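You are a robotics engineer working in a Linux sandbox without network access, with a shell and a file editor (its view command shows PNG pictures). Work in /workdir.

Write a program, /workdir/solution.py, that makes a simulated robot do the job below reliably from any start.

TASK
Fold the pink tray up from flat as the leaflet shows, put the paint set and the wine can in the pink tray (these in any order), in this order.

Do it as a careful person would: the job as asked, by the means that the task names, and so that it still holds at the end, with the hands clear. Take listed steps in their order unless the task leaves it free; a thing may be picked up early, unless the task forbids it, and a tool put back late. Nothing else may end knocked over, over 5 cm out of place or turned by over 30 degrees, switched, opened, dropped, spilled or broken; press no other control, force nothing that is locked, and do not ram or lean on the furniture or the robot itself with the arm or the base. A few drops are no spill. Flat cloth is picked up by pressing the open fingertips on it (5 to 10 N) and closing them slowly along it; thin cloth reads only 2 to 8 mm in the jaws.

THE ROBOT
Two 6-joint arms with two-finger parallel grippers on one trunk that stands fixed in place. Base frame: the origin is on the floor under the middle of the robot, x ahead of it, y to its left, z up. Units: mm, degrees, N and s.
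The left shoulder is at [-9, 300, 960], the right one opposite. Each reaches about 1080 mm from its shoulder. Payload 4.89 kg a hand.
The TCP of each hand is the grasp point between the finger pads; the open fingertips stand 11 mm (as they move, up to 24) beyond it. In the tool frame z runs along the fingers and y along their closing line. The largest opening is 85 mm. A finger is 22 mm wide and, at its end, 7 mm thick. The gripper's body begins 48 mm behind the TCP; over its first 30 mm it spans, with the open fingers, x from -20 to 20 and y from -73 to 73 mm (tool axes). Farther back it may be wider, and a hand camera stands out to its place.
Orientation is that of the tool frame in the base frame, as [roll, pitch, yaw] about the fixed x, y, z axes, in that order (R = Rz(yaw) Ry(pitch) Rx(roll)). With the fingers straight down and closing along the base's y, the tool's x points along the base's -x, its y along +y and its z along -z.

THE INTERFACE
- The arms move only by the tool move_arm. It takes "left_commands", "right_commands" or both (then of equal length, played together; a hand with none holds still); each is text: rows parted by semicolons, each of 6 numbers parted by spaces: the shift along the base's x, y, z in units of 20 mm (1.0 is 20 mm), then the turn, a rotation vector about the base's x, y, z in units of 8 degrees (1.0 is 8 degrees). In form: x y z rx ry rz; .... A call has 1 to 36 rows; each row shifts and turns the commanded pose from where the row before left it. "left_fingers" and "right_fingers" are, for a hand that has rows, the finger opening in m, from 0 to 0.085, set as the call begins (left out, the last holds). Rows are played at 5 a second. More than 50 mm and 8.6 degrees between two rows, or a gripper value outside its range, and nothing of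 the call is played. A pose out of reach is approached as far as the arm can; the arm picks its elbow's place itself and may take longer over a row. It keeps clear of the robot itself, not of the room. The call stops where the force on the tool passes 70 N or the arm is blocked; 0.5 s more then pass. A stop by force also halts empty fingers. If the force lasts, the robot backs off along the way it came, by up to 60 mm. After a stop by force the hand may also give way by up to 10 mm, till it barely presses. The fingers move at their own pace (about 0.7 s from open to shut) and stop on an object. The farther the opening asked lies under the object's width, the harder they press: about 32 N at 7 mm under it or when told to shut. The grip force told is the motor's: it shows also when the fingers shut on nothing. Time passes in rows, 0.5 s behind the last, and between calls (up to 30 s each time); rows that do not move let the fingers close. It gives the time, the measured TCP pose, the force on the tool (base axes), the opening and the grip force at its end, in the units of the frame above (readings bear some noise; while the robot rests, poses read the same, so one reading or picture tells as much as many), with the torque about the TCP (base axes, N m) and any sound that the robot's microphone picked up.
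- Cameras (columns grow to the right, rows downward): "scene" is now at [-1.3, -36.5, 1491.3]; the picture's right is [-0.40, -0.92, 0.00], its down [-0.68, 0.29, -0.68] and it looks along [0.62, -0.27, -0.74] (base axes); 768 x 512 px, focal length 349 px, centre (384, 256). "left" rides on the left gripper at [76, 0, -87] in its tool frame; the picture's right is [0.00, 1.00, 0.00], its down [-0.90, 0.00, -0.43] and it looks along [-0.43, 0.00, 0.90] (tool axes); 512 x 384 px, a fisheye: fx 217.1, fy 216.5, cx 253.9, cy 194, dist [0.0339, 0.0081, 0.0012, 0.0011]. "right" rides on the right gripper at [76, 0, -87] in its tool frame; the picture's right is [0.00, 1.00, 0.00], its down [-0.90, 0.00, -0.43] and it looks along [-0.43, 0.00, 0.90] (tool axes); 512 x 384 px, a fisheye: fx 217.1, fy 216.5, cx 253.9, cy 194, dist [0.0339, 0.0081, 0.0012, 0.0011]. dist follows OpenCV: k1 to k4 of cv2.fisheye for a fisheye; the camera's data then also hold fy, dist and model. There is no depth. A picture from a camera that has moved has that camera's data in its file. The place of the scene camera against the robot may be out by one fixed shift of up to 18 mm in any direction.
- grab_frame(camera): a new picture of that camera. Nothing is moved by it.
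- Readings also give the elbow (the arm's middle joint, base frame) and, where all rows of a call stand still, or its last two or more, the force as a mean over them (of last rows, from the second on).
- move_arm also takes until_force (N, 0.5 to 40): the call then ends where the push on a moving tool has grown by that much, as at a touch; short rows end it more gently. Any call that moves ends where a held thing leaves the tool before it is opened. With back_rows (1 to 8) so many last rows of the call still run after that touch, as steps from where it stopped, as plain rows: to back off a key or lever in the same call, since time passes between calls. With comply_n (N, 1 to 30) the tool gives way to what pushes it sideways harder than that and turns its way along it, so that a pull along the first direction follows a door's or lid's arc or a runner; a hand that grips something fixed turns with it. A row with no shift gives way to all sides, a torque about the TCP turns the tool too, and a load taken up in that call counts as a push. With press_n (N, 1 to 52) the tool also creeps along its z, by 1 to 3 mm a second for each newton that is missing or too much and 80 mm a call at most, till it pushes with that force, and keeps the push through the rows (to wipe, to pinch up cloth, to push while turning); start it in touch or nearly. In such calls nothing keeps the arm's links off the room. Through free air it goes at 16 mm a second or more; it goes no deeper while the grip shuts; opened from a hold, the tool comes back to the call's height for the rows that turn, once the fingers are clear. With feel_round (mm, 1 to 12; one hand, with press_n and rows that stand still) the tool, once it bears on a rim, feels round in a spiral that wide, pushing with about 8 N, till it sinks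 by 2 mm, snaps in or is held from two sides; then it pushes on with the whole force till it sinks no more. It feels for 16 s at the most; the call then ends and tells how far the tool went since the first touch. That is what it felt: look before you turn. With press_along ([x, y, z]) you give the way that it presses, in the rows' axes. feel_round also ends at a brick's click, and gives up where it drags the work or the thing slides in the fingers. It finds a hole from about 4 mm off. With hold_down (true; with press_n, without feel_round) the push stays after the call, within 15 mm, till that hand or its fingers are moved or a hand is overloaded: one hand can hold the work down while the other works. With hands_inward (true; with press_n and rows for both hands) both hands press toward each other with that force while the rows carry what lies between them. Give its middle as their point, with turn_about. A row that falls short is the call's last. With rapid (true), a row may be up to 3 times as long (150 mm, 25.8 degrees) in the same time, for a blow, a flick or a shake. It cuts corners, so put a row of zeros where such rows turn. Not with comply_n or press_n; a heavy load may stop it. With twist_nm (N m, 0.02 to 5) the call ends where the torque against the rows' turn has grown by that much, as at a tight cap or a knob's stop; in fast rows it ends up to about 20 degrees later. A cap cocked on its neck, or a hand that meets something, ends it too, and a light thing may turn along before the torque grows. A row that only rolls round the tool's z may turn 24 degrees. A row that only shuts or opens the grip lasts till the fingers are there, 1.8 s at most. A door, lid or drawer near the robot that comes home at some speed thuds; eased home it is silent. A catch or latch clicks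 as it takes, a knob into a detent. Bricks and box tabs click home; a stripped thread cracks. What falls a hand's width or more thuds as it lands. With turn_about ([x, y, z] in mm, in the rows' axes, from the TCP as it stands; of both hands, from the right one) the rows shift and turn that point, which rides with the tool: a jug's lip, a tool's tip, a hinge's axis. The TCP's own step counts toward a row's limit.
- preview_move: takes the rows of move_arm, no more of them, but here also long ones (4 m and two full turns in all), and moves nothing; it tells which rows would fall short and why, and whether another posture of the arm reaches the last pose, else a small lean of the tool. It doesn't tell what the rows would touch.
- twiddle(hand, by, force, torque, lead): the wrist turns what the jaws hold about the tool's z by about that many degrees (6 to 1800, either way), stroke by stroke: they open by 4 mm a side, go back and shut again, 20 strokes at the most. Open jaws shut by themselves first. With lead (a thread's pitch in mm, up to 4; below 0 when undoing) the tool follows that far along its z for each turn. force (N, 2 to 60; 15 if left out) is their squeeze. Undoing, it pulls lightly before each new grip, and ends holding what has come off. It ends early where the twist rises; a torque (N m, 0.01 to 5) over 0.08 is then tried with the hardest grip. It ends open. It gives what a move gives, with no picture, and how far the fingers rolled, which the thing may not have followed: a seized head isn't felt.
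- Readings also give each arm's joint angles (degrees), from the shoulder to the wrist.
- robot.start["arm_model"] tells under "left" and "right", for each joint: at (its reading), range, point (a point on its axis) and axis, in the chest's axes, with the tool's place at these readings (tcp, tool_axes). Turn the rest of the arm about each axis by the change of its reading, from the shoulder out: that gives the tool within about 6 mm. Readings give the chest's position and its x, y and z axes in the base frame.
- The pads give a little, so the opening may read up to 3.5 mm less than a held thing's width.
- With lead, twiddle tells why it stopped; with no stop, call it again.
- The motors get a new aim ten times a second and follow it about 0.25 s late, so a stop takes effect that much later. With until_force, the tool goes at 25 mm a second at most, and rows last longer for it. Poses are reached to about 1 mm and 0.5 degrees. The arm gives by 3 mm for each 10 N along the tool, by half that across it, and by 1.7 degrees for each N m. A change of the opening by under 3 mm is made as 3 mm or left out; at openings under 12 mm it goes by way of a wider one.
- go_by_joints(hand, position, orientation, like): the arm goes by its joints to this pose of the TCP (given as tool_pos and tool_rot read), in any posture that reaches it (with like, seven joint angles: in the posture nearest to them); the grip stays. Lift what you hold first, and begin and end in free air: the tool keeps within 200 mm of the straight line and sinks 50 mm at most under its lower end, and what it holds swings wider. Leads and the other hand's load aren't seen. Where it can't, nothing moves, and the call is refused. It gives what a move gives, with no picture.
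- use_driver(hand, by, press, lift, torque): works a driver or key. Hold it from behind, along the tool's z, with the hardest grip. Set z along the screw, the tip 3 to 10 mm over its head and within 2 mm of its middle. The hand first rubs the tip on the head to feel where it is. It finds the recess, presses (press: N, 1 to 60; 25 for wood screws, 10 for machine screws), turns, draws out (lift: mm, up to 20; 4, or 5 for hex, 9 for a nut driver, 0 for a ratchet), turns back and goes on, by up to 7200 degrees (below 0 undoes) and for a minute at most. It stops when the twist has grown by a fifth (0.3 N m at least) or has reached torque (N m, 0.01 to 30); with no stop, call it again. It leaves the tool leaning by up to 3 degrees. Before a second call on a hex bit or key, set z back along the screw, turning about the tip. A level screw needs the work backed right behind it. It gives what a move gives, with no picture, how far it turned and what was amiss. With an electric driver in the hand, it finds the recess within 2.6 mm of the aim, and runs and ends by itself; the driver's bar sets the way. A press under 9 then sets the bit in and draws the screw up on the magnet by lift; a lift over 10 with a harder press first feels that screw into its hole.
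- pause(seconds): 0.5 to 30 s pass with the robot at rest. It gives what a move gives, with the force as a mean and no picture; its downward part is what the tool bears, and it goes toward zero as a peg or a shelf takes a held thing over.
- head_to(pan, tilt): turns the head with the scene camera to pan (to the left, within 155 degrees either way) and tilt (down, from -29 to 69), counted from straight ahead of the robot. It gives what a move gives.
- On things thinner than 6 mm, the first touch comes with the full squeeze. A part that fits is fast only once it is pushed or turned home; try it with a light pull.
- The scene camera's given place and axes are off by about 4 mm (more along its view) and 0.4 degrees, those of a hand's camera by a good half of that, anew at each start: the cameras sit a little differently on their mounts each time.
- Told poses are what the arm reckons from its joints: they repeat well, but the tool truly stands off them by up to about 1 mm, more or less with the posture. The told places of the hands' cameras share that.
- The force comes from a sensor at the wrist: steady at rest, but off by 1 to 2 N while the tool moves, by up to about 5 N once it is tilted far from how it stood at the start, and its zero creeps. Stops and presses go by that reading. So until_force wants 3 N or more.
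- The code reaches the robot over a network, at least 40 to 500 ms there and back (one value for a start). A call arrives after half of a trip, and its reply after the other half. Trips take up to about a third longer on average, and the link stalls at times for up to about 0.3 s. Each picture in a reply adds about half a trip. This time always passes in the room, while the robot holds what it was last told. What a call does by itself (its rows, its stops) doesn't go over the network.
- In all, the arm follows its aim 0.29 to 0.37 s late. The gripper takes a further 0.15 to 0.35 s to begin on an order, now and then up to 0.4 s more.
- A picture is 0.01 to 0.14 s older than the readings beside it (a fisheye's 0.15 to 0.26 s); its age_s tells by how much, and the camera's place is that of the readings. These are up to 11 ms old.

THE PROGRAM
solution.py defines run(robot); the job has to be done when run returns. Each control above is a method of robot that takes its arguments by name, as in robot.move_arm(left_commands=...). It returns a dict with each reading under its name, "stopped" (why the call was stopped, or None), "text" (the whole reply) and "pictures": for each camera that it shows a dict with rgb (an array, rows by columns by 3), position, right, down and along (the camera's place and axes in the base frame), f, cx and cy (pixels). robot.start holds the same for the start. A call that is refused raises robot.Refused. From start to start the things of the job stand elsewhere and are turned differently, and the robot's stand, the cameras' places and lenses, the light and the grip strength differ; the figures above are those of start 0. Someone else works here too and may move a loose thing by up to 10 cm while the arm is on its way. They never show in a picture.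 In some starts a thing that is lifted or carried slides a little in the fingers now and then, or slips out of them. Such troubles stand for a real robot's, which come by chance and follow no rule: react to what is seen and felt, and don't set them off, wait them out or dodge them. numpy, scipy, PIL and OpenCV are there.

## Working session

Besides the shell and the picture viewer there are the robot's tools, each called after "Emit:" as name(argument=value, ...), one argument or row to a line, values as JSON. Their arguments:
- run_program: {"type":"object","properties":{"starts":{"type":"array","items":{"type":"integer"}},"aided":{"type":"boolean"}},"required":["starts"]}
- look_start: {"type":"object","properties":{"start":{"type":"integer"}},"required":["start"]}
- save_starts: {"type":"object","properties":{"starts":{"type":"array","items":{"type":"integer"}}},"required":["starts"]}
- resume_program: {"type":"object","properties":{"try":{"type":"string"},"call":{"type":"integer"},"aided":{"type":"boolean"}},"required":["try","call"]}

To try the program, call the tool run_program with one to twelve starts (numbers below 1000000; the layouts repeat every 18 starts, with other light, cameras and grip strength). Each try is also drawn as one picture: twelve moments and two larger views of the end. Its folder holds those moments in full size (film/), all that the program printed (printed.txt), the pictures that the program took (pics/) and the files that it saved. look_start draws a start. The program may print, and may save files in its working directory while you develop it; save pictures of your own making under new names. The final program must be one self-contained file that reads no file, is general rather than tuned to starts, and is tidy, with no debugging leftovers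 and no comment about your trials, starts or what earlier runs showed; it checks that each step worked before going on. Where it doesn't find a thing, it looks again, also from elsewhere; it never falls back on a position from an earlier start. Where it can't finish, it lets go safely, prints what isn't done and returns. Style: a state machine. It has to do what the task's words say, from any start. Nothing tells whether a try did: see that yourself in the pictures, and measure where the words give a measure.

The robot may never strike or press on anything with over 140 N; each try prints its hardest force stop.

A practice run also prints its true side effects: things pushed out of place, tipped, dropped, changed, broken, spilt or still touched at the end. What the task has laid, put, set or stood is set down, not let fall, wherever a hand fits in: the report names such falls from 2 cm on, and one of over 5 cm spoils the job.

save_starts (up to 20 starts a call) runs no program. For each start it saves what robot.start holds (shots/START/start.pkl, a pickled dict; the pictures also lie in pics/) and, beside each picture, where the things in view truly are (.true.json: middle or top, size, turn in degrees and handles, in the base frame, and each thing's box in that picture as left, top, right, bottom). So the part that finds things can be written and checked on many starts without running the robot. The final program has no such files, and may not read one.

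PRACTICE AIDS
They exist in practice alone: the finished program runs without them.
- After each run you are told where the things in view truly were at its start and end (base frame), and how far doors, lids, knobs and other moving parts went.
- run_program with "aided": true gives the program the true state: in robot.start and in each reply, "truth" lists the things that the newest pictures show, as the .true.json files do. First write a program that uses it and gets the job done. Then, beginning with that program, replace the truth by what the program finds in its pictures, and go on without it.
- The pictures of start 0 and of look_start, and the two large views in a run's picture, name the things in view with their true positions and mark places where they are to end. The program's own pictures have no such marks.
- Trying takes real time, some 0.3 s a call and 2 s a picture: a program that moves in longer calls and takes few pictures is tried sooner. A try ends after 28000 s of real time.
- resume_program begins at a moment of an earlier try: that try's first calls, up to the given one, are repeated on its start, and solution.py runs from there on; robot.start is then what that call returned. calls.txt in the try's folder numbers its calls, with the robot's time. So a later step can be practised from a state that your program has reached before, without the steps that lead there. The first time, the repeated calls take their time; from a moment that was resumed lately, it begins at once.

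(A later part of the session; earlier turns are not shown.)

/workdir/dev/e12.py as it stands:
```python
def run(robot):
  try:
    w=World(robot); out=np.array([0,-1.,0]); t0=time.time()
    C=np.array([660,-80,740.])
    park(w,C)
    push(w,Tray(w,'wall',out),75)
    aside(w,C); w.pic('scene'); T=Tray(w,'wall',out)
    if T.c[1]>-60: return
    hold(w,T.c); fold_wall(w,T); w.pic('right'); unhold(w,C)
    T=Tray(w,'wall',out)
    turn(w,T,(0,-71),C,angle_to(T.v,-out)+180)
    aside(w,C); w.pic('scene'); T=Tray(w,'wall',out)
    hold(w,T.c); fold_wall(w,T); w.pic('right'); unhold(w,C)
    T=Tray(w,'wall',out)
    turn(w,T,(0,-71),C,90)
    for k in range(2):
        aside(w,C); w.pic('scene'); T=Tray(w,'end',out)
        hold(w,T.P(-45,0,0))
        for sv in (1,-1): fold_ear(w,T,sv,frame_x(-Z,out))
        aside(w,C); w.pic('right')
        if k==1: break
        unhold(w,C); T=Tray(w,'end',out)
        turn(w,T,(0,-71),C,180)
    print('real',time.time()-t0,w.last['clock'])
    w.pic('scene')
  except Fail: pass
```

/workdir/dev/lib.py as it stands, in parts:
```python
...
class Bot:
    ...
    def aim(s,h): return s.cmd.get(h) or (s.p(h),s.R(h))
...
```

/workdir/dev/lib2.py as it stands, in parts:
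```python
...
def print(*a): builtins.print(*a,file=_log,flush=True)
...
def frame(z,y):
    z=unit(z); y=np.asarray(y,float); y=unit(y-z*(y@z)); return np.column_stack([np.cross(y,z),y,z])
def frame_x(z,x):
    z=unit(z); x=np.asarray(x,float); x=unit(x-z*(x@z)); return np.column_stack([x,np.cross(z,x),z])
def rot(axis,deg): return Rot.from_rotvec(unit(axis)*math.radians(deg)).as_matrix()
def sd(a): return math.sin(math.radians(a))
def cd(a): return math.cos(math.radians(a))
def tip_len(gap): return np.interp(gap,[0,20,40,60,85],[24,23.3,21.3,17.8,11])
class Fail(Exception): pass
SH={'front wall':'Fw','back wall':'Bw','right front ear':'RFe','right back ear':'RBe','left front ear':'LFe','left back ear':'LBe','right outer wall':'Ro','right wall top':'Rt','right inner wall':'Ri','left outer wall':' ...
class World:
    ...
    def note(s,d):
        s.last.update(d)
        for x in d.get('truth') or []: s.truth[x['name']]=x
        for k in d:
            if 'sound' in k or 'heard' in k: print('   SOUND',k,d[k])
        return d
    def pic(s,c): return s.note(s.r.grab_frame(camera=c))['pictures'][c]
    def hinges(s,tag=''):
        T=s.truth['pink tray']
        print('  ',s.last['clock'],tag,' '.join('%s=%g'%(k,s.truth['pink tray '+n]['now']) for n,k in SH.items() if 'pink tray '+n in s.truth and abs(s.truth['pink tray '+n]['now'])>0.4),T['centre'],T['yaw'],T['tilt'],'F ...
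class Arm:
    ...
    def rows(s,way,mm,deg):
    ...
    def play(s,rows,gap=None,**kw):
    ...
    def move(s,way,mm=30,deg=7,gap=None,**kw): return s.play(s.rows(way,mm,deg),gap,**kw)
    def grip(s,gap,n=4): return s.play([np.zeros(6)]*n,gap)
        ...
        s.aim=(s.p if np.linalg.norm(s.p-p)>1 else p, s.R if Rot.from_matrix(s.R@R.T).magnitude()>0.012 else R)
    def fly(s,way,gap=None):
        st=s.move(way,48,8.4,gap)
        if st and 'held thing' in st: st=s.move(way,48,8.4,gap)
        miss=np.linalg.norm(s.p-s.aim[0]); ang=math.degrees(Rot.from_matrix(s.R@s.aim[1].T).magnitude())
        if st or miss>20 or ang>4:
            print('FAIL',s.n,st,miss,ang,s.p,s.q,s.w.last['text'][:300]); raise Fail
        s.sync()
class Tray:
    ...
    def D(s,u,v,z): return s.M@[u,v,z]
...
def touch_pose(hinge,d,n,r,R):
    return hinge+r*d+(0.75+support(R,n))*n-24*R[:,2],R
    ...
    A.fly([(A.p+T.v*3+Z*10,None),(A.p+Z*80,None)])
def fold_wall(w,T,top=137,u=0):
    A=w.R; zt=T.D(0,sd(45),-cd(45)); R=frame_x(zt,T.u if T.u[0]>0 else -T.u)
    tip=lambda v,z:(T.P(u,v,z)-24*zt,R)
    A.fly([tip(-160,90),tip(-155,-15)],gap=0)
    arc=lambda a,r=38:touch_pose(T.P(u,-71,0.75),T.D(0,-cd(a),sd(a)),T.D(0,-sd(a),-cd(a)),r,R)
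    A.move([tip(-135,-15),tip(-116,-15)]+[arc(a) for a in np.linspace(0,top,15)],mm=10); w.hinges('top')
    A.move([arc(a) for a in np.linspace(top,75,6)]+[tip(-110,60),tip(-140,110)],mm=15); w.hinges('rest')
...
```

```bash
cd /workdir/dev; python - <<'EOF'
s=open('lib2.py').read()
s=s.replace('''class Fail(''','''R0=frame(-Z,[0,1,0])
def pose_rot(psi,lean=(0,0,0)): return Rot.from_rotvec(lean,degrees=True).as_matrix()@rot(Z,psi)@R0
def split_rot(R,near):
    ax=np.cross(-Z,R[:,2]); n=np.linalg.norm(ax)
    lean=ax/n*math.degrees(math.atan2(n,-R[2,2])) if n>1e-9 else np.zeros(3)
    Q=Rot.from_rotvec(-lean,degrees=True).as_matrix()@R
    psi=math.degrees(math.atan2(-Q[1,0],-Q[0,0]))
    return near+(psi-near+180)%360-180,lean
class Fail(''')
s=s.replace('''    def fly(s,way,gap=None):
        st=s.move(way,48,8.4,gap)
        if st and 'held thing' in st: st=s.move(way,48,8.4,gap)
''','''    def air_rows(s,way,mm,deg):
        p,R=s.aim; sg=1 if s.n=='right' else -1
        psi,lean=split_rot(R,sg*(s.q[0]-s.q[6])); steps=[]
        for q,Q in way:
            q=np.asarray(q,float); psi2,lean2=(psi,lean) if Q is None else split_rot(Q,25*sg)
            n=max(1,math.ceil(np.linalg.norm(q-p)/mm),math.ceil(math.hypot(psi2-psi,np.linalg.norm(lean2-lean))*1.1/deg))
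            steps+=[(p+(q-p)*k,pose_rot(psi+(psi2-psi)*k,lean+(lean2-lean)*k)) for k in np.arange(1,n+1)/n]
            p,psi,lean=q,psi2,lean2
        return s.rows(steps,mm+1,deg)
    def fly(s,way,gap=None):
        st=s.play(s.air_rows(way,70,15),gap,rapid=True)
        if st and 'held thing' in st: st=s.play(s.air_rows(way,70,15),gap,rapid=True)
''')
s=s[:s.index('def fold_wall')]+'''def fold_wall(w,T,top=140,u=0):
    A=w.R; zt=T.D(0,sd(45),-cd(45)); R=frame_x(zt,-T.u if T.u[0]>0 else T.u)
    tip=lambda v,z:(T.P(u,v,z)-24*zt,R)
    A.fly([tip(-160,90),tip(-155,-30)],gap=0)
    arc=lambda a,r=38:touch_pose(T.P(u,-71,0.75),T.D(0,-cd(a),sd(a)),T.D(0,-sd(a),-cd(a)),r,R)
    A.move([tip(-116,-32)]+[arc(a) for a in np.linspace(0,top,13)],mm=14); w.note(w.r.pause(seconds=3.5)); w.hinges('top')
    A.move([arc(a) for a in np.linspace(top,75,4)]+[tip(-110,60),tip(-140,110)],mm=25); w.hinges('rest')
def turn(w,T,g,C,ang,lift=0):
    A=w.R; p=T.P(*g,48)
    opts=[frame(-Z,s*T.v) for s in (1,-1)]
    R=min(opts,key=lambda R:abs(split_rot(R,25)[0]+ang/2-25))
    A.fly([(p+Z*70,R),(p,R)],gap=40)
    A.grip(0,3); w.hinges('grip')
    way=[(C*k+T.c*(1-k)+rot(Z,ang*k)@(p-T.c)+Z*lift,rot(Z,ang*k)@R) for k in np.linspace(0,1,int(abs(ang)/8)+2)][1:]
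    A.move(way,mm=20,deg=8.4); w.hinges('turned'); print(A.q)
    A.grip(40,3)
    A.fly([(A.aim[0]+Z*80,None)]); w.hinges('off')
def aside(w,C): w.R.fly([([C[0],C[1]-190,900],R0)])
def fold_ear(w,T,sv,R,top=140,z=10):
    A=w.R
    def arc(a,r=38):
        return touch_pose(T.P(108.3,sv*72.5,z),T.D(cd(a),-sv*sd(a),0),T.D(sd(a),sv*cd(a),0),r,R)
    p,_=arc(-28)
    A.fly([(p+Z*65,R),(p,R)],gap=0)
    A.move([arc(a) for a in np.linspace(0,top,11)],mm=14); w.note(w.r.pause(seconds=3.5)); w.hinges('top')
    way=[arc(a) for a in np.linspace(top,65,4)]
    A.move(way+[(way[-1][0]+Z*70,R)],mm=25); w.hinges('rest')
def angle_to(a,b): return math.degrees(math.atan2(np.cross(a,b)[2],a@b))
def end_pose(T,al,be,g=40,s=28,du=0):
    e=lambda a:T.D(cd(a),0,sd(a))
    phi=al+be; tau=float(np.clip(45-(phi-45)/2,0,45))
    R=frame_x(T.D(-sd(tau),0,-cd(tau)),T.v if T.v[0]<0 else -T.v)
    P=T.P(110.7+du,0,0.75)+52.2*e(al)+4.8*e(al+be/2)+s*e(phi); n=e(phi-90)
    inward=T.D(-cd(tau),0,sd(tau))
    tipc=P+(0.75+3.5*abs(inward@n))*n
    return tipc-(g/2+3.5)*inward-tip_len(g)*R[:,2],R
def fold_end(w,T):
    A=w.R; g=40
    p0,R=end_pose(T,0,0)
    A.fly([(p0+T.D(55,0,90),R),(p0+T.D(55,0,-40),R)],gap=g)
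    A.move([(p0+T.D(0,0,-40),R),(p0,R)],mm=20); w.hinges('under')
    for a0,a1 in [(0,30),(30,60),(60,90)]:
        A.move([end_pose(T,a,0.75*a,du=-6*max(0,a-60)/30) for a in np.linspace(a0,a1,5)[1:]],mm=14,deg=8.4); w.hinges('al %d'%a1)
    R=A.aim[1]
    at=lambda u,z,g:(T.P(u,0,z+tip_len(g)),R)
    A.move([at(98,56,g)],mm=6); w.hinges('flat'); w.pic('right')
    A.move([at(98,38,g)],mm=6); w.hinges('38')
    A.move([at(100,25,g)],mm=6); w.hinges('25'); w.pic('right')
    A.move([at(103,20,22)],mm=2,gap=22); w.hinges('g22')
    A.move([at(108.3,14,22)],mm=3); w.hinges('mid'); w.pic('right')
    A.grip(0,5); w.hinges('pinch'); w.pic('right')
    A.grip(25,4); w.hinges('open')
    A.fly([(A.aim[0]+Z*70,None)]); w.hinges('off'); w.pic('right')
'''
open('lib2.py','w').write(s)
s=open('e12.py').read()
s=s.replace("    print('real'","    fold_end(w,T)\n    print('real'").replace("w.pic('right'); unhold","unhold")
open('e12.py','w').write(s)
EOF
cat lib2.py e12.py > ../solution.py
```

```text
(no output)
```

Emit:
run_program(
  starts=[5,23],
  aided=true,
)

```text
start 5: the program ran to its end; ended at 216 s after 93 calls; force stops 0; side effects: kit tray is still touched; kit tray right inner is still touched; picture: runs/018_start5/film.png
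truly, at the start (base frame, mm): pink tray middle [637.0, 0.0, 741.0], turned -177.0 degrees; paint set middle [333.0, -28.0, 758.0], turned -162.0 degrees; pink tray inside top [637.0, -4.0, 742.0], turned -177.0 degrees; wine can middle [1004.0, -59.0, 787.0], turned -161.0 degrees; leaflet middle [612.0, 318.0, 873.0], turned -2.0 degrees; pink tray right front ear middle [491.0, 87.0, 741.0], turned to -0.0 degrees (shut 90.0, open 0.0); pink tray front wall middle [631.0, 97.0, 741.0], turned to -0.0 degrees (shut 90.0, open 0.0); pink tray back wall middle [643.0, -96.0, 741.0], turned to -0.0 degrees (shut 90.0, open 0.0); pink tray right outer wall middle [500.0, -8.0, 741.0], turned to 0.0 degrees (shut 90.0, open 0.0); pink tray right wall top middle [472.0, -10.0, 741.0], turned to -0.0 degrees (shut 90.0, open 0.0); pink tray right back ear middle [503.0, -103.0, 741.0], turned to -0.0 degrees (shut 90.0, open 0.0); pink tray left front ear middle [771.0, 104.0, 741.0], turned to -0.0 degrees (shut 90.0, open 0.0); pink tray right inner wall middle [444.0, -11.0, 741.0], turned to -0.0 degrees (shut 90.0, open 0.0); pink tray left back ear middle [783.0, -86.0, 741.0], turned to -0.0 degrees (shut 90.0, open 0.0); pink tray left outer wall middle [774.0, 9.0, 741.0], turned to 0.0 degrees (shut 90.0, open 0.0); pink tray left wall top middle [802.0, 10.0, 741.0], turned to -0.0 degrees (shut 90.0, open 0.0)
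truly, at the end (base frame, mm): pink tray middle [663.0, -80.0, 741.0], turned -90.0 degrees; paint set middle [333.0, -28.0, 758.0], turned -162.0 degrees; pink tray inside top [667.0, -80.0, 742.0], turned -90.0 degrees; pink tray right inner wall middle [663.0, -167.0, 820.0], turned to 1.7 degrees (shut 90.0, open 0.0); pink tray right wall top middle [663.0, -177.0, 794.0], turned to 4.6 degrees (shut 90.0, open 0.0); pink tray right outer wall middle [663.0, -185.0, 766.0], turned to 104.9 degrees (shut 90.0, open 0.0); pink tray left back ear middle [722.0, 29.0, 779.0], turned to 88.0 degrees (shut 90.0, open 0.0); pink tray left front ear middle [603.0, 31.0, 779.0], turned to 84.7 degrees (shut 90.0, open 0.0); pink tray right front ear middle [601.0, -176.0, 778.0], turned to 114.9 degrees (shut 90.0, open 0.0); pink tray right back ear middle [725.0, -175.0, 778.0], turned to 114.8 degrees (shut 90.0, open 0.0); pink tray left outer wall middle [662.0, 57.0, 741.0], turned to 0.0 degrees (shut 90.0, open 0.0); pink tray front wall middle [577.0, -81.0, 762.0], turned to 55.0 degrees (shut 90.0, open 0.0); pink tray back wall middle [749.0, -80.0, 762.0], turned to 54.8 degrees (shut 90.0, open 0.0); pink tray left wall top middle [662.0, 85.0, 741.0], turned to 0.0 degrees (shut 90.0, open 0.0); pink tray left inner wall middle [662.0, 113.0, 741.0], turned to -0.0 degrees (shut 90.0, open 0.0); leaflet middle [612.0, 318.0, 873.0], turned -2.0 degrees
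truly, parts that move: pink tray right front ear turns from 90 (shut) to 0 (open) degrees: -0 at the start, -2.7 to 164.6 on the way, 114.9 at the end; pink tray front wall turns from 90 (shut) to 0 (open) degrees: -0 at the start, -0.1 to 138.7 on the way, 55 at the end; pink tray back wall turns from 90 (shut) to 0 (open) degrees: -0 at the start, -0 to 137.6 on the way, 54.8 at the end; pink tray right outer wall turns from 90 (shut) to 0 (open) degrees: 0 at the start, -0.4 to 147.1 on the way, 104.9 at the end; pink tray right wall top turns from 90 (shut) to 0 (open) degrees: -0 at the start, -0 to 17.4 on the way, 4.6 at the end; pink tray right back ear turns from 90 (shut) to 0 (open) degrees: -0 at the start, -0.9 to 164.4 on the way, 114.8 at the end; pink tray left front ear turns from 90 (shut) to 0 (open) degrees: -0 at the start, -2.7 to 148.2 on the way, 84.7 at the end; pink tray right inner wall turns from 90 (shut) to 0 (open) degrees: -0 at the start, -0 to 9.2 on the way, 1.7 at the end

start 23: the program ran to its end; ended at 203 s after 93 calls; force stops 0; side effects: kit tray is still touched; kit tray right inner is still touched; picture: runs/018_start23/film.png
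truly, at the start (base frame, mm): pink tray middle [637.0, 0.0, 741.0], turned -177.0 degrees; paint set middle [333.0, -28.0, 758.0], turned -162.0 degrees; pink tray inside top [637.0, -4.0, 742.0], turned -177.0 degrees; wine can middle [1004.0, -59.0, 787.0], turned -161.0 degrees; leaflet middle [612.0, 318.0, 873.0], turned -2.0 degrees; pink tray front wall middle [631.0, 97.0, 741.0], turned to -0.0 degrees (shut 90.0, open 0.0); pink tray right front ear middle [491.0, 87.0, 741.0], turned to -0.0 degrees (shut 90.0, open 0.0); pink tray left front ear middle [771.0, 104.0, 741.0], turned to -0.0 degrees (shut 90.0, open 0.0); pink tray back wall middle [643.0, -96.0, 741.0], turned to -0.0 degrees (shut 90.0, open 0.0); pink tray right back ear middle [503.0, -103.0, 741.0], turned to -0.0 degrees (shut 90.0, open 0.0); pink tray right outer wall middle [500.0, -8.0, 741.0], turned to 0.0 degrees (shut 90.0, open 0.0); pink tray right wall top middle [472.0, -10.0, 741.0], turned to -0.0 degrees (shut 90.0, open 0.0); pink tray left outer wall middle [774.0, 9.0, 741.0], turned to 0.0 degrees (shut 90.0, open 0.0); pink tray left back ear middle [783.0, -86.0, 741.0], turned to -0.0 degrees (shut 90.0, open 0.0); pink tray right inner wall middle [444.0, -11.0, 741.0], turned to -0.0 degrees (shut 90.0, open 0.0); pink tray left wall top middle [802.0, 10.0, 741.0], turned to -0.0 degrees (shut 90.0, open 0.0)
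truly, at the end (base frame, mm): pink tray middle [663.0, -79.0, 741.0], turned -90.0 degrees; paint set middle [333.0, -28.0, 758.0], turned -162.0 degrees; pink tray inside top [667.0, -79.0, 742.0], turned -90.0 degrees; wine can middle [1004.0, -59.0, 787.0], turned -161.0 degrees; pink tray right inner wall middle [663.0, -167.0, 820.0], turned to 2.8 degrees (shut 90.0, open 0.0); pink tray right wall top middle [663.0, -176.0, 794.0], turned to 3.2 degrees (shut 90.0, open 0.0); pink tray right outer wall middle [663.0, -183.0, 766.0], turned to 104.1 degrees (shut 90.0, open 0.0); pink tray left back ear middle [717.0, 31.0, 778.0], turned to 87.6 degrees (shut 90.0, open 0.0); pink tray left front ear middle [606.0, 33.0, 778.0], turned to 83.2 degrees (shut 90.0, open 0.0); pink tray right front ear middle [604.0, -173.0, 776.0], turned to 117.0 degrees (shut 90.0, open 0.0); pink tray back wall middle [746.0, -78.0, 764.0], turned to 60.3 degrees (shut 90.0, open 0.0); pink tray front wall middle [579.0, -80.0, 764.0], turned to 60.1 degrees (shut 90.0, open 0.0); pink tray right back ear middle [722.0, -173.0, 776.0], turned to 117.2 degrees (shut 90.0, open 0.0); pink tray left outer wall middle [662.0, 58.0, 741.0], turned to 0.1 degrees (shut 90.0, open 0.0); pink tray left wall top middle [661.0, 86.0, 741.0], turned to 0.0 degrees (shut 90.0, open 0.0); pink tray left inner wall middle [661.0, 114.0, 741.0], turned to 0.0 degrees (shut 90.0, open 0.0)
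truly, parts that move: pink tray front wall turns from 90 (shut) to 0 (open) degrees: -0 at the start, -0.1 to 137.8 on the way, 60.1 at the end; pink tray right front ear turns from 90 (shut) to 0 (open) degrees: -0 at the start, -1.2 to 163.4 on the way, 117 at the end; pink tray left front ear turns from 90 (shut) to 0 (open) degrees: -0 at the start, -1.2 to 146.9 on the way, 83.2 at the end; pink tray back wall turns from 90 (shut) to 0 (open) degrees: -0 at the start, -0 to 138.4 on the way, 60.3 at the end; pink tray right back ear turns from 90 (shut) to 0 (open) degrees: -0 at the start, -2.3 to 163.5 on the way, 117.2 at the end; pink tray right outer wall turns from 90 (shut) to 0 (open) degrees: 0 at the start, 0 to 141.5 on the way, 104.1 at the end; pink tray right wall top turns from 90 (shut) to 0 (open) degrees: -0 at the start, -0 to 11.2 on the way, 3.2 at the end; pink tray left outer wall turns from 90 (shut) to 0 (open) degrees: 0 at the start, -0.8 to 0.1 on the way, 0.1 at the end
```

```bash
cd /workdir; for d in $(ls -d runs/*|tail -2); do echo $d; stat -c %y $d/log.txt; cat $d/log.txt; done
```

```text
runs/018_start23
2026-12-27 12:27:09.082311145 +0000
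stopped in row 4 (right hand): the force on the tool changed by as much as was asked; the commanded pose now lies on the row's line, as far along as the tool got [629.6 142.3 751. ]
   8.8 pushed  [640.0, -75.0, 741.0] -177.0 0 F [-0.2  1.2  0.7] gap 85.3
hold [640.3 -75.  763.5] [-4.5  3.6 24.4]
   29.3 top Bw=138.4 RBe=-2.3 LBe=-2.3 [641.0, -75.0, 741.0] -177.0 0 F [-0.1 -4.3  2.2] gap 0.0
   32.8 rest Bw=79.5 RBe=-1.2 LBe=-1.2 [641.0, -75.0, 741.0] -177.0 0 F [-0.6  0.3  0.7] gap 0.0
   STOP stopped in row 3 (left hand): the held thing left the tool; the commanded pose i
   41.3 grip Bw=89.9 RBe=-1.1 LBe=-1.2 [640.0, -75.0, 741.0] -177.0 0 F [-0.1  0.1  0.4] gap 2.0
   47.5 turned Bw=89.9 RBe=-1.1 LBe=-1.2 [661.0, -81.0, 741.0] 0.0 0 F [-0.1  0.3  0.1] gap 2.0
[  23.7   44.7    0.    81.7  126.5   90.1 -156.4]
   50.7 off Bw=79.5 RBe=-1.1 LBe=-1.1 [661.0, -81.0, 741.0] 0.0 0 F [-0.7 -0.1 -0.5] gap 40.1
hold [661.9 -80.8 763.8] [-2.8  3.8 23.5]
   71.7 top Fw=137.8 Bw=79.5 RFe=-1.2 RBe=-1.1 LFe=-1.2 LBe=-1.1 [661.0, -81.0, 741.0] 0.0 0 F [-0.6 -3.2  2.4] gap 0.0
   74.2 rest Fw=79 Bw=79.5 RFe=-1.2 RBe=-1.1 LFe=-1.2 LBe=-1.1 [661.0, -81.0, 741.0] 0.0 0 F [-0.6 -0.1  0.1] gap 0.0
   STOP stopped in row 3 (left hand): the held thing left the tool; the commanded pose i
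   82.7 grip Fw=90.1 Bw=79.2 RFe=-1.2 RBe=-1.1 LFe=-1.2 LBe=-1.1 [661.0, -81.0, 741.0] 0.0 0 F [-0.1  0.   0.9] gap 2.0
   85.8 turned Fw=89.8 Bw=79.2 RFe=-1.2 RBe=-1.1 LFe=-1.2 LBe=-1.1 [659.0, -78.0, 741.0] 90.0 0 F [-0.6 -0.4  0.6] gap 2.0
[ 16.5  47.4   0.   76.3 123.7  89.6 -73.8]
   89.0 off Fw=79.1 Bw=79.2 RFe=-1.2 RBe=-1.1 LFe=-1.2 LBe=-1.1 [659.0, -78.0, 741.0] 90.0 0 F [-0.2 -0.2  0. ] gap 40.1
hold [659.  -32.8 763.6] [-5.6  3.9 24.3]
   108.0 top Fw=90.7 Bw=79.2 RFe=-1.1 RBe=-1 LFe=146.1 LBe=-1.1 [660.0, -79.0, 741.0] 90.0 0 F [-0.6 -0.5  1.2] gap 0.0
   110.2 rest Fw=79.3 Bw=79.2 RFe=-1.1 RBe=-1 LFe=84.2 LBe=-1.1 [660.0, -79.0, 741.0] 90.0 0 F [-0.7 -0.4  0.2] gap 0.0
   119.3 top Fw=79.3 Bw=91.4 RFe=-1.1 RBe=-1 LFe=84.1 LBe=152.7 Lo=-0.8 [660.0, -79.0, 741.0] 90.0 0 F [ 0.  -0.2  2.4] gap 0.0
   121.5 rest Fw=79.3 Bw=79.7 RFe=-1.1 RBe=-1 LFe=84.1 LBe=88.2 Lo=-0.8 [660.0, -79.0, 741.0] 90.0 0 F [-0.5  0.   0. ] gap 0.0
   STOP stopped in row 3 (left hand): the held thing left the tool; the commanded pose i
   132.5 grip Fw=79 Bw=90.3 RFe=-1.1 RBe=-1 LFe=84 LBe=88.1 Lo=-0.8 [660.0, -79.0, 741.0] 90.0 0 F [0.  0.  1.1] gap 2.0
   137.9 turned Fw=79 Bw=90.1 RFe=-1.1 RBe=-1 LFe=83.3 LBe=87.8 [660.0, -79.0, 741.0] -90.0 0 F [-0.2 -0.7  0.3] gap 2.0
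[ 16.5  47.4   0.   76.4 124.1  89.6 -73.7]
   141.0 off Fw=79 Bw=79.8 RFe=-1.1 RBe=-1 LFe=83.3 LBe=87.8 [661.0, -80.0, 741.0] -90.0 0 F [-0.5 -0.1 -0.2] gap 40.1
hold [661.6 -35.1 763.7] [-3.1  3.2 25. ]
   160.0 top Fw=79 Bw=91.2 RFe=-1.1 RBe=147.5 LFe=83.3 LBe=87.8 [661.0, -80.0, 741.0] -90.0 0 F [-0.1 -1.5  1.7] gap 0.0
   162.2 rest Fw=79 Bw=80 RFe=-1.1 RBe=85 LFe=83.3 LBe=87.8 [661.0, -80.0, 741.0] -90.0 0 F [-1.   0.1  0.3] gap 0.0
   172.0 top Fw=90.5 Bw=80 RFe=149.4 RBe=85 LFe=83.3 LBe=87.8 [662.0, -80.0, 741.0] -90.0 0 F [ 0.  -0.4  2. ] gap 0.0
   174.2 rest Fw=79.5 Bw=80 RFe=86.1 RBe=85 LFe=83.3 LBe=87.7 [662.0, -80.0, 741.0] -90.0 0 F [-0.6 -0.3 -0.3] gap 0.0
   180.5 under Fw=79.5 Bw=80 RFe=86.1 RBe=84.9 LFe=83.3 LBe=87.7 Ro=10.3 Rt=6.1 Ri=5.6 [662.0, -79.0, 741.0] -90.0 0 F [-0.4 -0.8  0.6] gap 40.1
   182.3 al 30 Fw=79.5 Bw=80 RFe=86.1 RBe=84.9 LFe=83.2 LBe=87.7 Ro=36 Rt=7.9 Ri=7.2 [662.0, -79.0, 741.0] -90.0 0 F [-0.2 -0.3 -0.5] gap 40.1
   185.6 al 60 Fw=79.4 Bw=79.4 RFe=86.5 RBe=86.5 LFe=83.2 LBe=87.7 Ro=76 Rt=4.6 Ri=4.1 [662.0, -79.0, 741.0] -90.0 0 F [-0.4 -0.6  0.5] gap 40.1
   187.9 al 90 Fw=69.5 Bw=69.6 RFe=141.4 RBe=141.5 LFe=83.2 LBe=87.7 Ro=112.5 Rt=10.4 Ri=9 [662.0, -79.0, 741.0] -90.0 0 F [-1.1 -1.1  1.3] gap 40.1
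   189.3 flat Fw=67.5 Bw=67.5 RFe=150.8 RBe=150.7 LFe=83.2 LBe=87.7 Ro=120.5 Rt=11.2 Ri=8.3 [662.0, -79.0, 741.0] -90.0 0 F [ 0.  -0.6  4.5] gap 40.1
   191.0 38 Fw=63.4 Bw=63.4 RFe=163.4 RBe=163.5 LFe=83.2 LBe=87.7 Ro=130.8 Rt=8.9 Ri=3.1 [662.0, -79.0, 741.0] -90.0 0 F [-0.6 -0.8  7.8] gap 40.5
   192.4 25 Fw=46.9 Bw=46.9 RFe=159.4 RBe=159.4 LFe=83.2 LBe=87.7 Ro=141.1 Rt=1.4 Ri=1.5 [662.0, -79.0, 741.0] -90.0 0 F [-0.2 -1.   6.7] gap 40.5
   194.1 g22 Fw=44.2 Bw=44.2 RFe=156.2 RBe=156.2 LFe=83.2 LBe=87.7 Ro=139.9 Rt=1.4 Ri=1.5 [662.0, -79.0, 741.0] -90.0 0 F [ 0.1 -1.   4.8] gap 22.4
   195.4 mid Fw=44.2 Bw=44.2 RFe=156.6 RBe=156.7 LFe=83.2 LBe=87.7 Ro=140.3 Rt=1.4 Ri=1.5 [662.0, -79.0, 741.0] -90.0 0 F [-0.4 -0.5  7. ] gap 22.4
   197.9 pinch Fw=52.2 Bw=52.3 RFe=140.8 RBe=141 LFe=83.2 LBe=87.6 Ro=123.5 Rt=1.2 Ri=1.3 [662.0, -79.0, 741.0] -90.0 0 F [-0.3 -2.5  1.1] gap 0.0
   200.2 open Fw=54.2 Bw=54.4 RFe=153.9 RBe=154.1 LFe=83.2 LBe=87.6 Ro=130.6 Rt=2.6 Ri=1.5 [662.0, -79.0, 741.0] -90.0 0 F [-0.5 -4.3  1.1] gap 25.5
   202.0 off Fw=60 Bw=60.3 RFe=117 RBe=117.2 LFe=83.2 LBe=87.6 Ro=104.1 Rt=3.2 Ri=2.7 [663.0, -79.0, 741.0] -90.0 0 F [-0.7 -0.4  0.6] gap 24.8
real 391.82794761657715 202.0
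runs/018_start5
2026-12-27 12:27:17.970311452 +0000
stopped in row 4 (right hand): the force on the tool changed by as much as was asked; the commanded pose now lies on the row's line, as far along as the tool got [630.1 141.8 751.1]
   9.6 pushed  [640.0, -75.0, 741.0] -177.0 0 F [-0.4  2.3  3.7] gap 85.3
hold [641.1 -75.1 763.9] [-2.9  3.7 24.2]
   32.0 top Bw=137.6 RBe=-0.9 LBe=-0.9 [640.0, -75.0, 741.0] -177.0 0 F [ 1.3 -3.1  4.5] gap 0.0
   34.8 rest Bw=79.1 RBe=-0.9 LBe=-0.9 [640.0, -76.0, 741.0] -177.0 0 F [0.9 0.2 3. ] gap 0.0
   STOP stopped in row 3 (left hand): the held thing left the tool; the commanded pose i
   43.4 grip Bw=89.6 RBe=-0.9 LBe=-0.9 [640.0, -74.0, 741.0] -177.0 0 F [-0.3  0.2  1.2] gap 2.1
   49.0 turned Bw=89.4 RBe=-0.9 LBe=-0.9 [660.0, -80.0, 741.0] 0.0 0 F [ 0.2 -0.2 -0.1] gap 2.1
[  24.    44.7    0.    81.5  126.2   90.4 -156.1]
   52.6 off Bw=79.1 RBe=-0.9 LBe=-0.9 [660.0, -80.0, 741.0] 0.0 0 F [-0.4  0.1  0.1] gap 40.0
hold [660.8 -80.4 763.8] [-3.   3.8 23.7]
   74.9 top Fw=138.7 Bw=79.1 RFe=-2.7 RBe=-0.9 LFe=-2.7 LBe=-0.9 [660.0, -80.0, 741.0] 0.0 0 F [ 1.  -3.6  5.4] gap 0.0
   77.7 rest Fw=79.7 Bw=79.1 RFe=-1.1 RBe=-0.9 LFe=-1.1 LBe=-0.9 [660.0, -80.0, 741.0] 0.0 0 F [ 0.8 -0.1  3.6] gap 0.0
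   STOP stopped in row 3 (left hand): the held thing left the tool; the commanded pose i
   87.3 grip Fw=89.5 Bw=78.9 RFe=-1.1 RBe=-0.9 LFe=-1.1 LBe=-0.9 [660.0, -80.0, 741.0] 0.0 0 F [ 0.2 -0.4  0.5] gap 2.1
   90.7 turned Fw=89.8 Bw=78.9 RFe=-1.1 RBe=-0.9 LFe=-1.1 LBe=-0.9 [660.0, -80.0, 741.0] 90.0 0 F [ 0.2 -0.6  1. ] gap 2.1
[ 16.4  47.5   0.   76.1 123.6  89.5 -73.5]
   94.2 off Fw=79.7 Bw=78.9 RFe=-1.1 RBe=-0.9 LFe=-1.1 LBe=-0.9 [660.0, -80.0, 741.0] 90.0 0 F [ 0.  -0.3  0.2] gap 40.0
hold [659.8 -34.9 763.8] [-5.8  3.9 23.5]
   114.4 top Fw=92.4 Bw=78.8 RFe=-1.1 RBe=-0.9 LFe=148.1 LBe=-0.9 Lo=-1.7 [661.0, -81.0, 741.0] 90.0 0 F [ 0.  -0.8  1.2] gap 0.0
   116.8 rest Fw=80 Bw=78.8 RFe=-1.1 RBe=-0.9 LFe=85.6 LBe=-0.9 Lo=-1.7 [661.0, -81.0, 741.0] 90.0 0 F [-0.5  0.   0.1] gap 0.0
   126.3 top Fw=79.9 Bw=92.4 RFe=-1.1 RBe=-0.8 LFe=85.6 LBe=152.8 Lo=-1.7 [661.0, -81.0, 741.0] 90.0 0 F [ 0.6 -1.   1.7] gap 0.0
   128.7 rest Fw=79.9 Bw=79.4 RFe=-1.1 RBe=-0.8 LFe=85.6 LBe=88.5 Lo=-1.7 [661.0, -81.0, 741.0] 90.0 0 F [-0.1  0.1 -0.1] gap 0.0
   STOP stopped in row 3 (left hand): the held thing left the tool; the commanded pose i
   140.8 grip Fw=79.7 Bw=90.2 RFe=-1.1 RBe=-0.8 LFe=85.6 LBe=88.4 Lo=-1.7 [662.0, -81.0, 741.0] 90.0 0 F [0.  0.3 0.6] gap 2.1
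   146.4 turned Fw=79.7 Bw=90.1 RFe=-1 RBe=-0.8 LFe=84.8 LBe=88.1 [661.0, -80.0, 741.0] -90.0 0 F [ 0.4 -0.5 -0.1] gap 2.1
[ 16.6  47.6   0.   76.  123.8  90.  -73.2]
   150.9 off Fw=79.7 Bw=79.4 RFe=-1 RBe=-0.8 LFe=84.8 LBe=88.1 [661.0, -80.0, 741.0] -90.0 0 F [ 0.2 -0.1 -0.1] gap 40.0
hold [661.7 -34.8 763.8] [-5.3  3.8 24.4]
   171.3 top Fw=79.7 Bw=91.4 RFe=-1 RBe=147.9 LFe=84.8 LBe=88.1 [661.0, -80.0, 741.0] -90.0 0 F [ 0.2 -0.9  1.7] gap 0.0
   173.7 rest Fw=79.7 Bw=79.6 RFe=-1 RBe=85.5 LFe=84.8 LBe=88.1 [662.0, -80.0, 741.0] -90.0 0 F [ 0.3 -0.3 -0.3] gap 0.0
   183.2 top Fw=91.4 Bw=79.6 RFe=150.2 RBe=85.5 LFe=84.8 LBe=88 [662.0, -81.0, 741.0] -90.0 0 F [ 0.4 -1.   2.2] gap 0.0
   185.6 rest Fw=80.2 Bw=79.6 RFe=86.9 RBe=85.5 LFe=84.8 LBe=88 [662.0, -81.0, 741.0] -90.0 0 F [ 0.4  0.  -0.1] gap 0.0
   192.5 under Fw=80.2 Bw=79.6 RFe=86.9 RBe=85.4 LFe=84.7 LBe=88 Ro=10 Rt=6.9 Ri=6.5 [662.0, -80.0, 741.0] -90.0 0 F [0.7 0.  2.8] gap 40.0
   194.5 al 30 Fw=80.2 Bw=79.6 RFe=86.9 RBe=85.4 LFe=84.7 LBe=88 Ro=36.5 Rt=7.8 Ri=7 [662.0, -80.0, 741.0] -90.0 0 F [ 0.8 -0.6  2.6] gap 40.0
   197.1 al 60 Fw=80.2 Bw=79.3 RFe=86.9 RBe=86.6 LFe=84.7 LBe=88 Ro=76.5 Rt=5.7 Ri=5.1 [662.0, -80.0, 741.0] -90.0 0 F [ 0.1 -0.8  1.7] gap 40.0
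   199.8 al 90 Fw=69.6 Bw=69.2 RFe=143 RBe=142.5 LFe=84.7 LBe=88 Ro=113.6 Rt=10.4 Ri=9.1 [662.0, -80.0, 741.0] -90.0 0 F [ 0.2 -1.   1.1] gap 39.5
   201.4 flat Fw=67.4 Bw=67 RFe=152.8 RBe=151.9 LFe=84.7 LBe=88 Ro=121.5 Rt=12.1 Ri=9.2 [662.0, -80.0, 741.0] -90.0 0 F [ 0.  -0.5  4.1] gap 40.0
   203.4 38 Fw=63 Bw=62.9 RFe=164.6 RBe=164.4 LFe=84.7 LBe=88 Ro=132.4 Rt=17.4 Ri=4 [663.0, -80.0, 741.0] -90.0 0 F [-1.1  0.7 12.1] gap 40.3
   204.9 25 Fw=46 Bw=46 RFe=160 RBe=160 LFe=84.7 LBe=88 Ro=142.4 Rt=4.2 Ri=1.6 [663.0, -80.0, 741.0] -90.0 0 F [-0.4 -0.4  8.6] gap 40.3
   206.9 g22 Fw=38.6 Bw=38.4 RFe=158.6 RBe=158.6 LFe=84.7 LBe=88 Ro=145.7 Rt=4.2 Ri=1.6 [663.0, -80.0, 741.0] -90.0 0 F [-0.9 -0.2  2.7] gap 22.4
   208.5 mid Fw=38.5 Bw=38.3 RFe=159.8 RBe=159.7 LFe=84.7 LBe=88 Ro=146.9 Rt=4.2 Ri=1.5 [663.0, -80.0, 741.0] -90.0 0 F [-0.3 -0.3  4.3] gap 22.4
   211.3 pinch Fw=42 Bw=41.8 RFe=159.1 RBe=159 LFe=84.7 LBe=88 Ro=144.9 Rt=4.2 Ri=1.5 [663.0, -80.0, 741.0] -90.0 0 F [-0.3 -0.3  0. ] gap 0.0
   214.0 open Fw=38.4 Bw=38.3 RFe=156.3 RBe=156.2 LFe=84.7 LBe=88 Ro=143.4 Rt=4.2 Ri=1.5 [663.0, -80.0, 741.0] -90.0 0 F [ 1.7 -1.9  2. ] gap 25.2
   215.3 off Fw=47.6 Bw=47.5 RFe=134.3 RBe=134.2 LFe=84.7 LBe=88 Ro=120.3 Rt=4.2 Ri=1.5 [663.0, -80.0, 741.0] -90.0 0 F [-0.3 -0.3 -0.4] gap 24.7
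real 400.71826457977295 215.3
```

```bash
cd /workdir/dev; sed -n 74,82p ../runs/018_start23/calls.txt; cat > e14.py <<'EOF'
def precrease(w,T,top=100):
    A=w.R
    def pose(phi,du=0,dz=0):
        e=T.D(cd(phi),0,sd(phi))
        return T.P(165.3+du,0,2+dz)+36*e,frame_x(-e,T.v if T.v[0]<0 else -T.v)
    A.fly([pose(45,45,80),pose(45,45,-15)],gap=85)
    A.move([pose(45,0,-15),pose(45,0,6)],mm=15); w.hinges('under')
    A.move([pose(45)]*4,gap=0); w.hinges('pinched'); w.pic('right')
    A.move([pose(a) for a in np.linspace(45,top,8)],deg=8.4); w.hinges('top')
    w.note(w.r.pause(seconds=3)); w.hinges('top')
    A.move([pose(a) for a in np.linspace(top,75,4)],deg=8.4)
    A.grip(40,3); w.hinges('open')
    A.fly([pose(90,10,60)]); w.hinges('off'); w.pic('right')
def roll(w,T,g=40):
    A=w.R; R=frame_x(-Z,T.v if T.v[0]<0 else -T.v)
    at=lambda u,z,g=g:(T.P(u+g/2,0,z+tip_len(g)),R)   # inner pad's tip corner
    def on(al,be,s=30):
        e=lambda a:np.array([cd(a),sd(a)]); phi=al+be
        P=np.array([110.7,0.75])+52.2*e(al)+4.8*e(al+be/2)+s*e(phi)+0.75*e(phi-90)
        return at(P[0]+(7 if phi<175 else 0),P[1])
    A.fly([at(222,80),at(222,25)],gap=g)
    for way in [[(0,60),(0,85)],[(15,88),(30,88)],[(45,88),(60,88)],[(72,88),(85,88)]]:
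        A.move([on(*x) for x in way],mm=8); w.hinges(str(way[-1]))
    w.pic('right')
    for u,z in [(79,50),(81,40),(85,30)]:
        A.move([at(u,z)],mm=5); w.hinges(str((u,z)))
    w.pic('right')
    A.move([at(92,24,22)],mm=2,gap=22); w.hinges('g22')
    A.move([at(97.3,14,22)],mm=3); w.hinges('mid'); w.pic('right')
    A.grip(0,5); w.hinges('pinch'); w.pic('right')
    A.grip(25,4); w.hinges('open')
    A.fly([(A.aim[0]+Z*70,None)]); w.hinges('off'); w.pic('right')
def run(robot):
  try:
    w=World(robot); out=np.array([0,-1.,0]); w.pic('scene'); T=Tray(w,'end',out)
    precrease(w,T); roll(w,T)
  except Fail: pass
EOF
cat lib2.py e14.py > ../solution.py
```

```text
74 176.6 s grab_frame
75 178.8 s move_arm
76 180.5 s move_arm
77 182.3 s move_arm
78 185.6 s move_arm
79 187.9 s move_arm
80 189.3 s move_arm
81 189.5 s grab_frame
82 191.0 s move_arm
```

Emit:
resume_program(
  try="018_start23",
  call=74,
  aided=true,
)

```text
start 23: the program ran to its end; ended at 218 s after 29 calls; force stops 0; side effects: kit tray is still touched; picture: runs/019_start23/film.png
truly, at the start (base frame, mm): pink tray middle [637.0, 0.0, 741.0], turned -177.0 degrees; paint set middle [333.0, -28.0, 758.0], turned -162.0 degrees; pink tray inside top [637.0, -4.0, 742.0], turned -177.0 degrees; wine can middle [1004.0, -59.0, 787.0], turned -161.0 degrees; leaflet middle [612.0, 318.0, 873.0], turned -2.0 degrees; pink tray front wall middle [631.0, 97.0, 741.0], turned to -0.0 degrees (shut 90.0, open 0.0); pink tray right front ear middle [491.0, 87.0, 741.0], turned to -0.0 degrees (shut 90.0, open 0.0); pink tray left front ear middle [771.0, 104.0, 741.0], turned to -0.0 degrees (shut 90.0, open 0.0); pink tray back wall middle [643.0, -96.0,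 741.0], turned to -0.0 degrees (shut 90.0, open 0.0); pink tray right back ear middle [503.0, -103.0, 741.0], turned to -0.0 degrees (shut 90.0, open 0.0); pink tray right outer wall middle [500.0, -8.0, 741.0], turned to 0.0 degrees (shut 90.0, open 0.0); pink tray right wall top middle [472.0, -10.0, 741.0], turned to -0.0 degrees (shut 90.0, open 0.0); pink tray left outer wall middle [774.0, 9.0, 741.0], turned to 0.0 degrees (shut 90.0, open 0.0); pink tray left back ear middle [783.0, -86.0, 741.0], turned to -0.0 degrees (shut 90.0, open 0.0); pink tray right inner wall middle [444.0, -11.0, 741.0], turned to -0.0 degrees (shut 90.0, open 0.0); pink tray left wall top middle [802.0, 10.0, 741.0], turned to -0.0 degrees (shut 90.0, open 0.0)
truly, at the end (base frame, mm): pink tray middle [663.0, -80.0, 741.0], turned -90.0 degrees; paint set middle [333.0, -28.0, 758.0], turned -162.0 degrees; pink tray inside top [667.0, -80.0, 742.0], turned -90.0 degrees; wine can middle [1004.0, -59.0, 787.0], turned -161.0 degrees; pink tray left back ear middle [706.0, 30.0, 771.0], turned to 87.6 degrees (shut 90.0, open 0.0); pink tray left front ear middle [617.0, 32.0, 771.0], turned to 83.2 degrees (shut 90.0, open 0.0); pink tray front wall middle [587.0, -80.0, 767.0], turned to 79.4 degrees (shut 90.0, open 0.0); pink tray back wall middle [738.0, -79.0, 767.0], turned to 79.7 degrees (shut 90.0, open 0.0); pink tray right front ear middle [619.0, -190.0, 771.0], turned to 86.1 degrees (shut 90.0, open 0.0); pink tray right back ear middle [708.0, -190.0, 771.0], turned to 85.0 degrees (shut 90.0, open 0.0); pink tray left outer wall middle [662.0, 57.0, 741.0], turned to 0.1 degrees (shut 90.0, open 0.0); pink tray right outer wall middle [664.0, -216.0, 741.0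], turned to 1.1 degrees (shut 90.0, open 0.0); pink tray right inner wall middle [664.0, -263.0, 762.0], turned to 48.8 degrees (shut 90.0, open 0.0); pink tray right wall top middle [664.0, -245.0, 742.0], turned to 1.8 degrees (shut 90.0, open 0.0); pink tray left wall top middle [662.0, 86.0, 741.0], turned to 0.0 degrees (shut 90.0, open 0.0); pink tray left inner wall middle [661.0, 114.0, 741.0], turned to 0.0 degrees (shut 90.0, open 0.0)
truly, parts that move: pink tray front wall turns from 90 (shut) to 0 (open) degrees: -0 at the start, -0.1 to 137.8 on the way, 79.4 at the end; pink tray right front ear turns from 90 (shut) to 0 (open) degrees: -0 at the start, -1.2 to 149.4 on the way, 86.1 at the end; pink tray left front ear turns from 90 (shut) to 0 (open) degrees: -0 at the start, -1.2 to 146.9 on the way, 83.2 at the end; pink tray back wall turns from 90 (shut) to 0 (open) degrees: -0 at the start, -0 to 138.4 on the way, 79.7 at the end; pink tray right back ear turns from 90 (shut) to 0 (open) degrees: -0 at the start, -2.3 to 147.6 on the way, 85 at the end; pink tray right outer wall turns from 90 (shut) to 0 (open) degrees: 0 at the start, 0 to 12.9 on the way, 1.1 at the end; pink tray right wall top turns from 90 (shut) to 0 (open) degrees: -0 at the start, -0 to 15 on the way, 1.8 at the end; pink tray left outer wall turns from 90 (shut) to 0 (open) degrees: 0 at the start, -0.8 to 0.1 on the way, 0.1 at the end
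```

```bash
cd /workdir; cat $(ls -d runs/*|tail -1)/log.txt | sed 's/LFe=[0-9.]* LBe=[0-9.]* //'
```

```text
   180.8 under Fw=79.5 Bw=80 RFe=86.1 RBe=85 Ro=0.6 [662.0, -80.0, 741.0] -90.0 0 F [-1.   0.3  0.6] gap 85.3
   183.0 pinched Fw=79.5 Bw=80 RFe=86.1 RBe=84.9 Ro=3 Rt=15 Ri=26.7 [662.0, -79.0, 741.0] -90.0 0 F [-1.5  3.1  1.2] gap 2.0
   185.7 top Fw=79.5 Bw=79.9 RFe=86.1 RBe=84.9 Ro=5 Rt=15 Ri=80.8 [662.0, -80.0, 741.0] -90.0 0 F [-1.8 -6.4  1.2] gap 2.0
   189.3 top Fw=79.5 Bw=79.9 RFe=86.1 RBe=84.9 Ro=5.6 Rt=13.4 Ri=81.8 [662.0, -80.0, 741.0] -90.0 0 F [-0.6 -4.3  0.6] gap 2.0
   192.9 open Fw=79.5 Bw=79.9 RFe=86.1 RBe=84.9 Ro=1.9 Rt=4 Ri=48.3 [662.0, -79.0, 741.0] -90.0 0 F [-0.3  0.2  0.2] gap 40.1
   194.1 off Fw=79.5 Bw=79.9 RFe=86.1 RBe=84.9 Rt=3.2 Ri=44.6 [662.0, -79.0, 741.0] -90.0 0 F [-0.4 -0.1  0.5] gap 40.1
   198.7 (0, 85) Fw=79.5 Bw=79.9 RFe=86.1 RBe=84.9 Ro=4.8 Rt=11 Ri=81.3 [662.0, -79.0, 741.0] -90.0 0 F [ 0.3 -1.2  0.8] gap 40.1
   200.7 (30, 88) Fw=79.5 Bw=79.9 RFe=86.1 RBe=84.9 Ro=12.9 Rt=12.3 Ri=91.2 [662.0, -79.0, 741.0] -90.0 0 F [ 0.  -1.3  0.1] gap 40.1
   202.7 (60, 88) Fw=79.5 Bw=79.9 RFe=86.1 RBe=84.9 Ro=1.1 Rt=1.8 Ri=48.8 [663.0, -79.0, 741.0] -90.0 0 F [ 0.1 -0.5  0.4] gap 40.1
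   204.2 (85, 88) Fw=79.5 Bw=79.9 RFe=86 RBe=84.9 Ro=1.1 Rt=1.8 Ri=48.8 [663.0, -79.0, 741.0] -90.0 0 F [-0.4 -0.5  0.5] gap 40.1
   206.1 (79, 50) Fw=79.5 Bw=79.9 RFe=86 RBe=84.9 Ro=1.1 Rt=1.8 Ri=48.8 [663.0, -80.0, 741.0] -90.0 0 F [-0.7 -0.5  0.6] gap 40.1
   207.5 (81, 40) Fw=79.5 Bw=79.9 RFe=86 RBe=84.9 Ro=1.1 Rt=1.8 Ri=48.8 [663.0, -80.0, 741.0] -90.0 0 F [-0.3  0.2  0.9] gap 40.1
   208.8 (85, 30) Fw=79.5 Bw=79.9 RFe=86 RBe=84.9 Ro=1.1 Rt=1.8 Ri=48.8 [663.0, -80.0, 741.0] -90.0 0 F [-1.   0.4  1. ] gap 40.1
   210.5 g22 Fw=79.5 Bw=79.8 RFe=86 RBe=85.3 Ro=1.1 Rt=1.8 Ri=48.8 [663.0, -80.0, 741.0] -90.0 0 F [-0.6 -0.1  0.8] gap 22.1
   212.1 mid Fw=79.5 Bw=79.8 RFe=86 RBe=85 Ro=1.1 Rt=1.8 Ri=48.8 [663.0, -80.0, 741.0] -90.0 0 F [-0.2 -0.1  0.4] gap 22.1
   214.7 pinch Fw=79.4 Bw=79.7 RFe=89.8 RBe=89.6 Ro=1.1 Rt=1.8 Ri=48.8 [663.0, -80.0, 741.0] -90.0 0 F [-0.2 -0.2  0.4] gap 2.0
   217.0 open Fw=79.4 Bw=79.7 RFe=86.1 RBe=85 Ro=1.1 Rt=1.8 Ri=48.8 [663.0, -80.0, 741.0] -90.0 0 F [-0.7  0.2  1. ] gap 24.8
   218.0 off Fw=79.4 Bw=79.7 RFe=86.1 RBe=85 Ro=1.1 Rt=1.8 Ri=48.8 [663.0, -80.0, 741.0] -90.0 0 F [0.1 0.  0.3] gap 24.8
```

```bash
cd /workdir/dev; python - <<'EOF'
s=open('e14.py').read()
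s=s.replace("def roll(",'''def raise_end(w,T,top=100):
    A=w.R; zt=T.D(-sd(45),0,-cd(45)); R=frame_x(zt,T.v if T.v[0]<0 else -T.v)
    tip=lambda u,z:(T.P(u,0,z)-24*zt,R)
    arc=lambda a,r=40:touch_pose(T.P(110.7,0,0.75),T.D(cd(a),0,sd(a)),T.D(sd(a),0,-cd(a)),r,R)
    A.fly([tip(225,70),tip(210,-30)],gap=0)
    A.move([tip(158,-32)]+[arc(a) for a in np.linspace(0,top,10)],mm=14); w.hinges('raised'); w.note(w.r.pause(seconds=3)); w.hinges('raised')
    A.move([arc(a) for a in np.linspace(top,55,4)]+[tip(170,50)],mm=25); w.hinges('rest')
def roll(''')
s=s.replace("A.fly([at(222,80),at(222,25)],gap=g)","A.fly([at(165,75)],gap=g)")
s=s.replace("[[(0,60),(0,85)],[(15,88),(30,88)],[(45,88),(60,88)],[(72,88),(85,88)]]","[[(58,50),(68,60)],[(78,72)],[(86,88)]]")
s=s.replace("precrease(w,T); roll","precrease(w,T); raise_end(w,T); roll").replace("w.hinges('pinched'); w.pic('right')","w.hinges('pinched')")
open('e14.py','w').write(s)
EOF
cat lib2.py e14.py > ../solution.py
```

```text
(no output)
```

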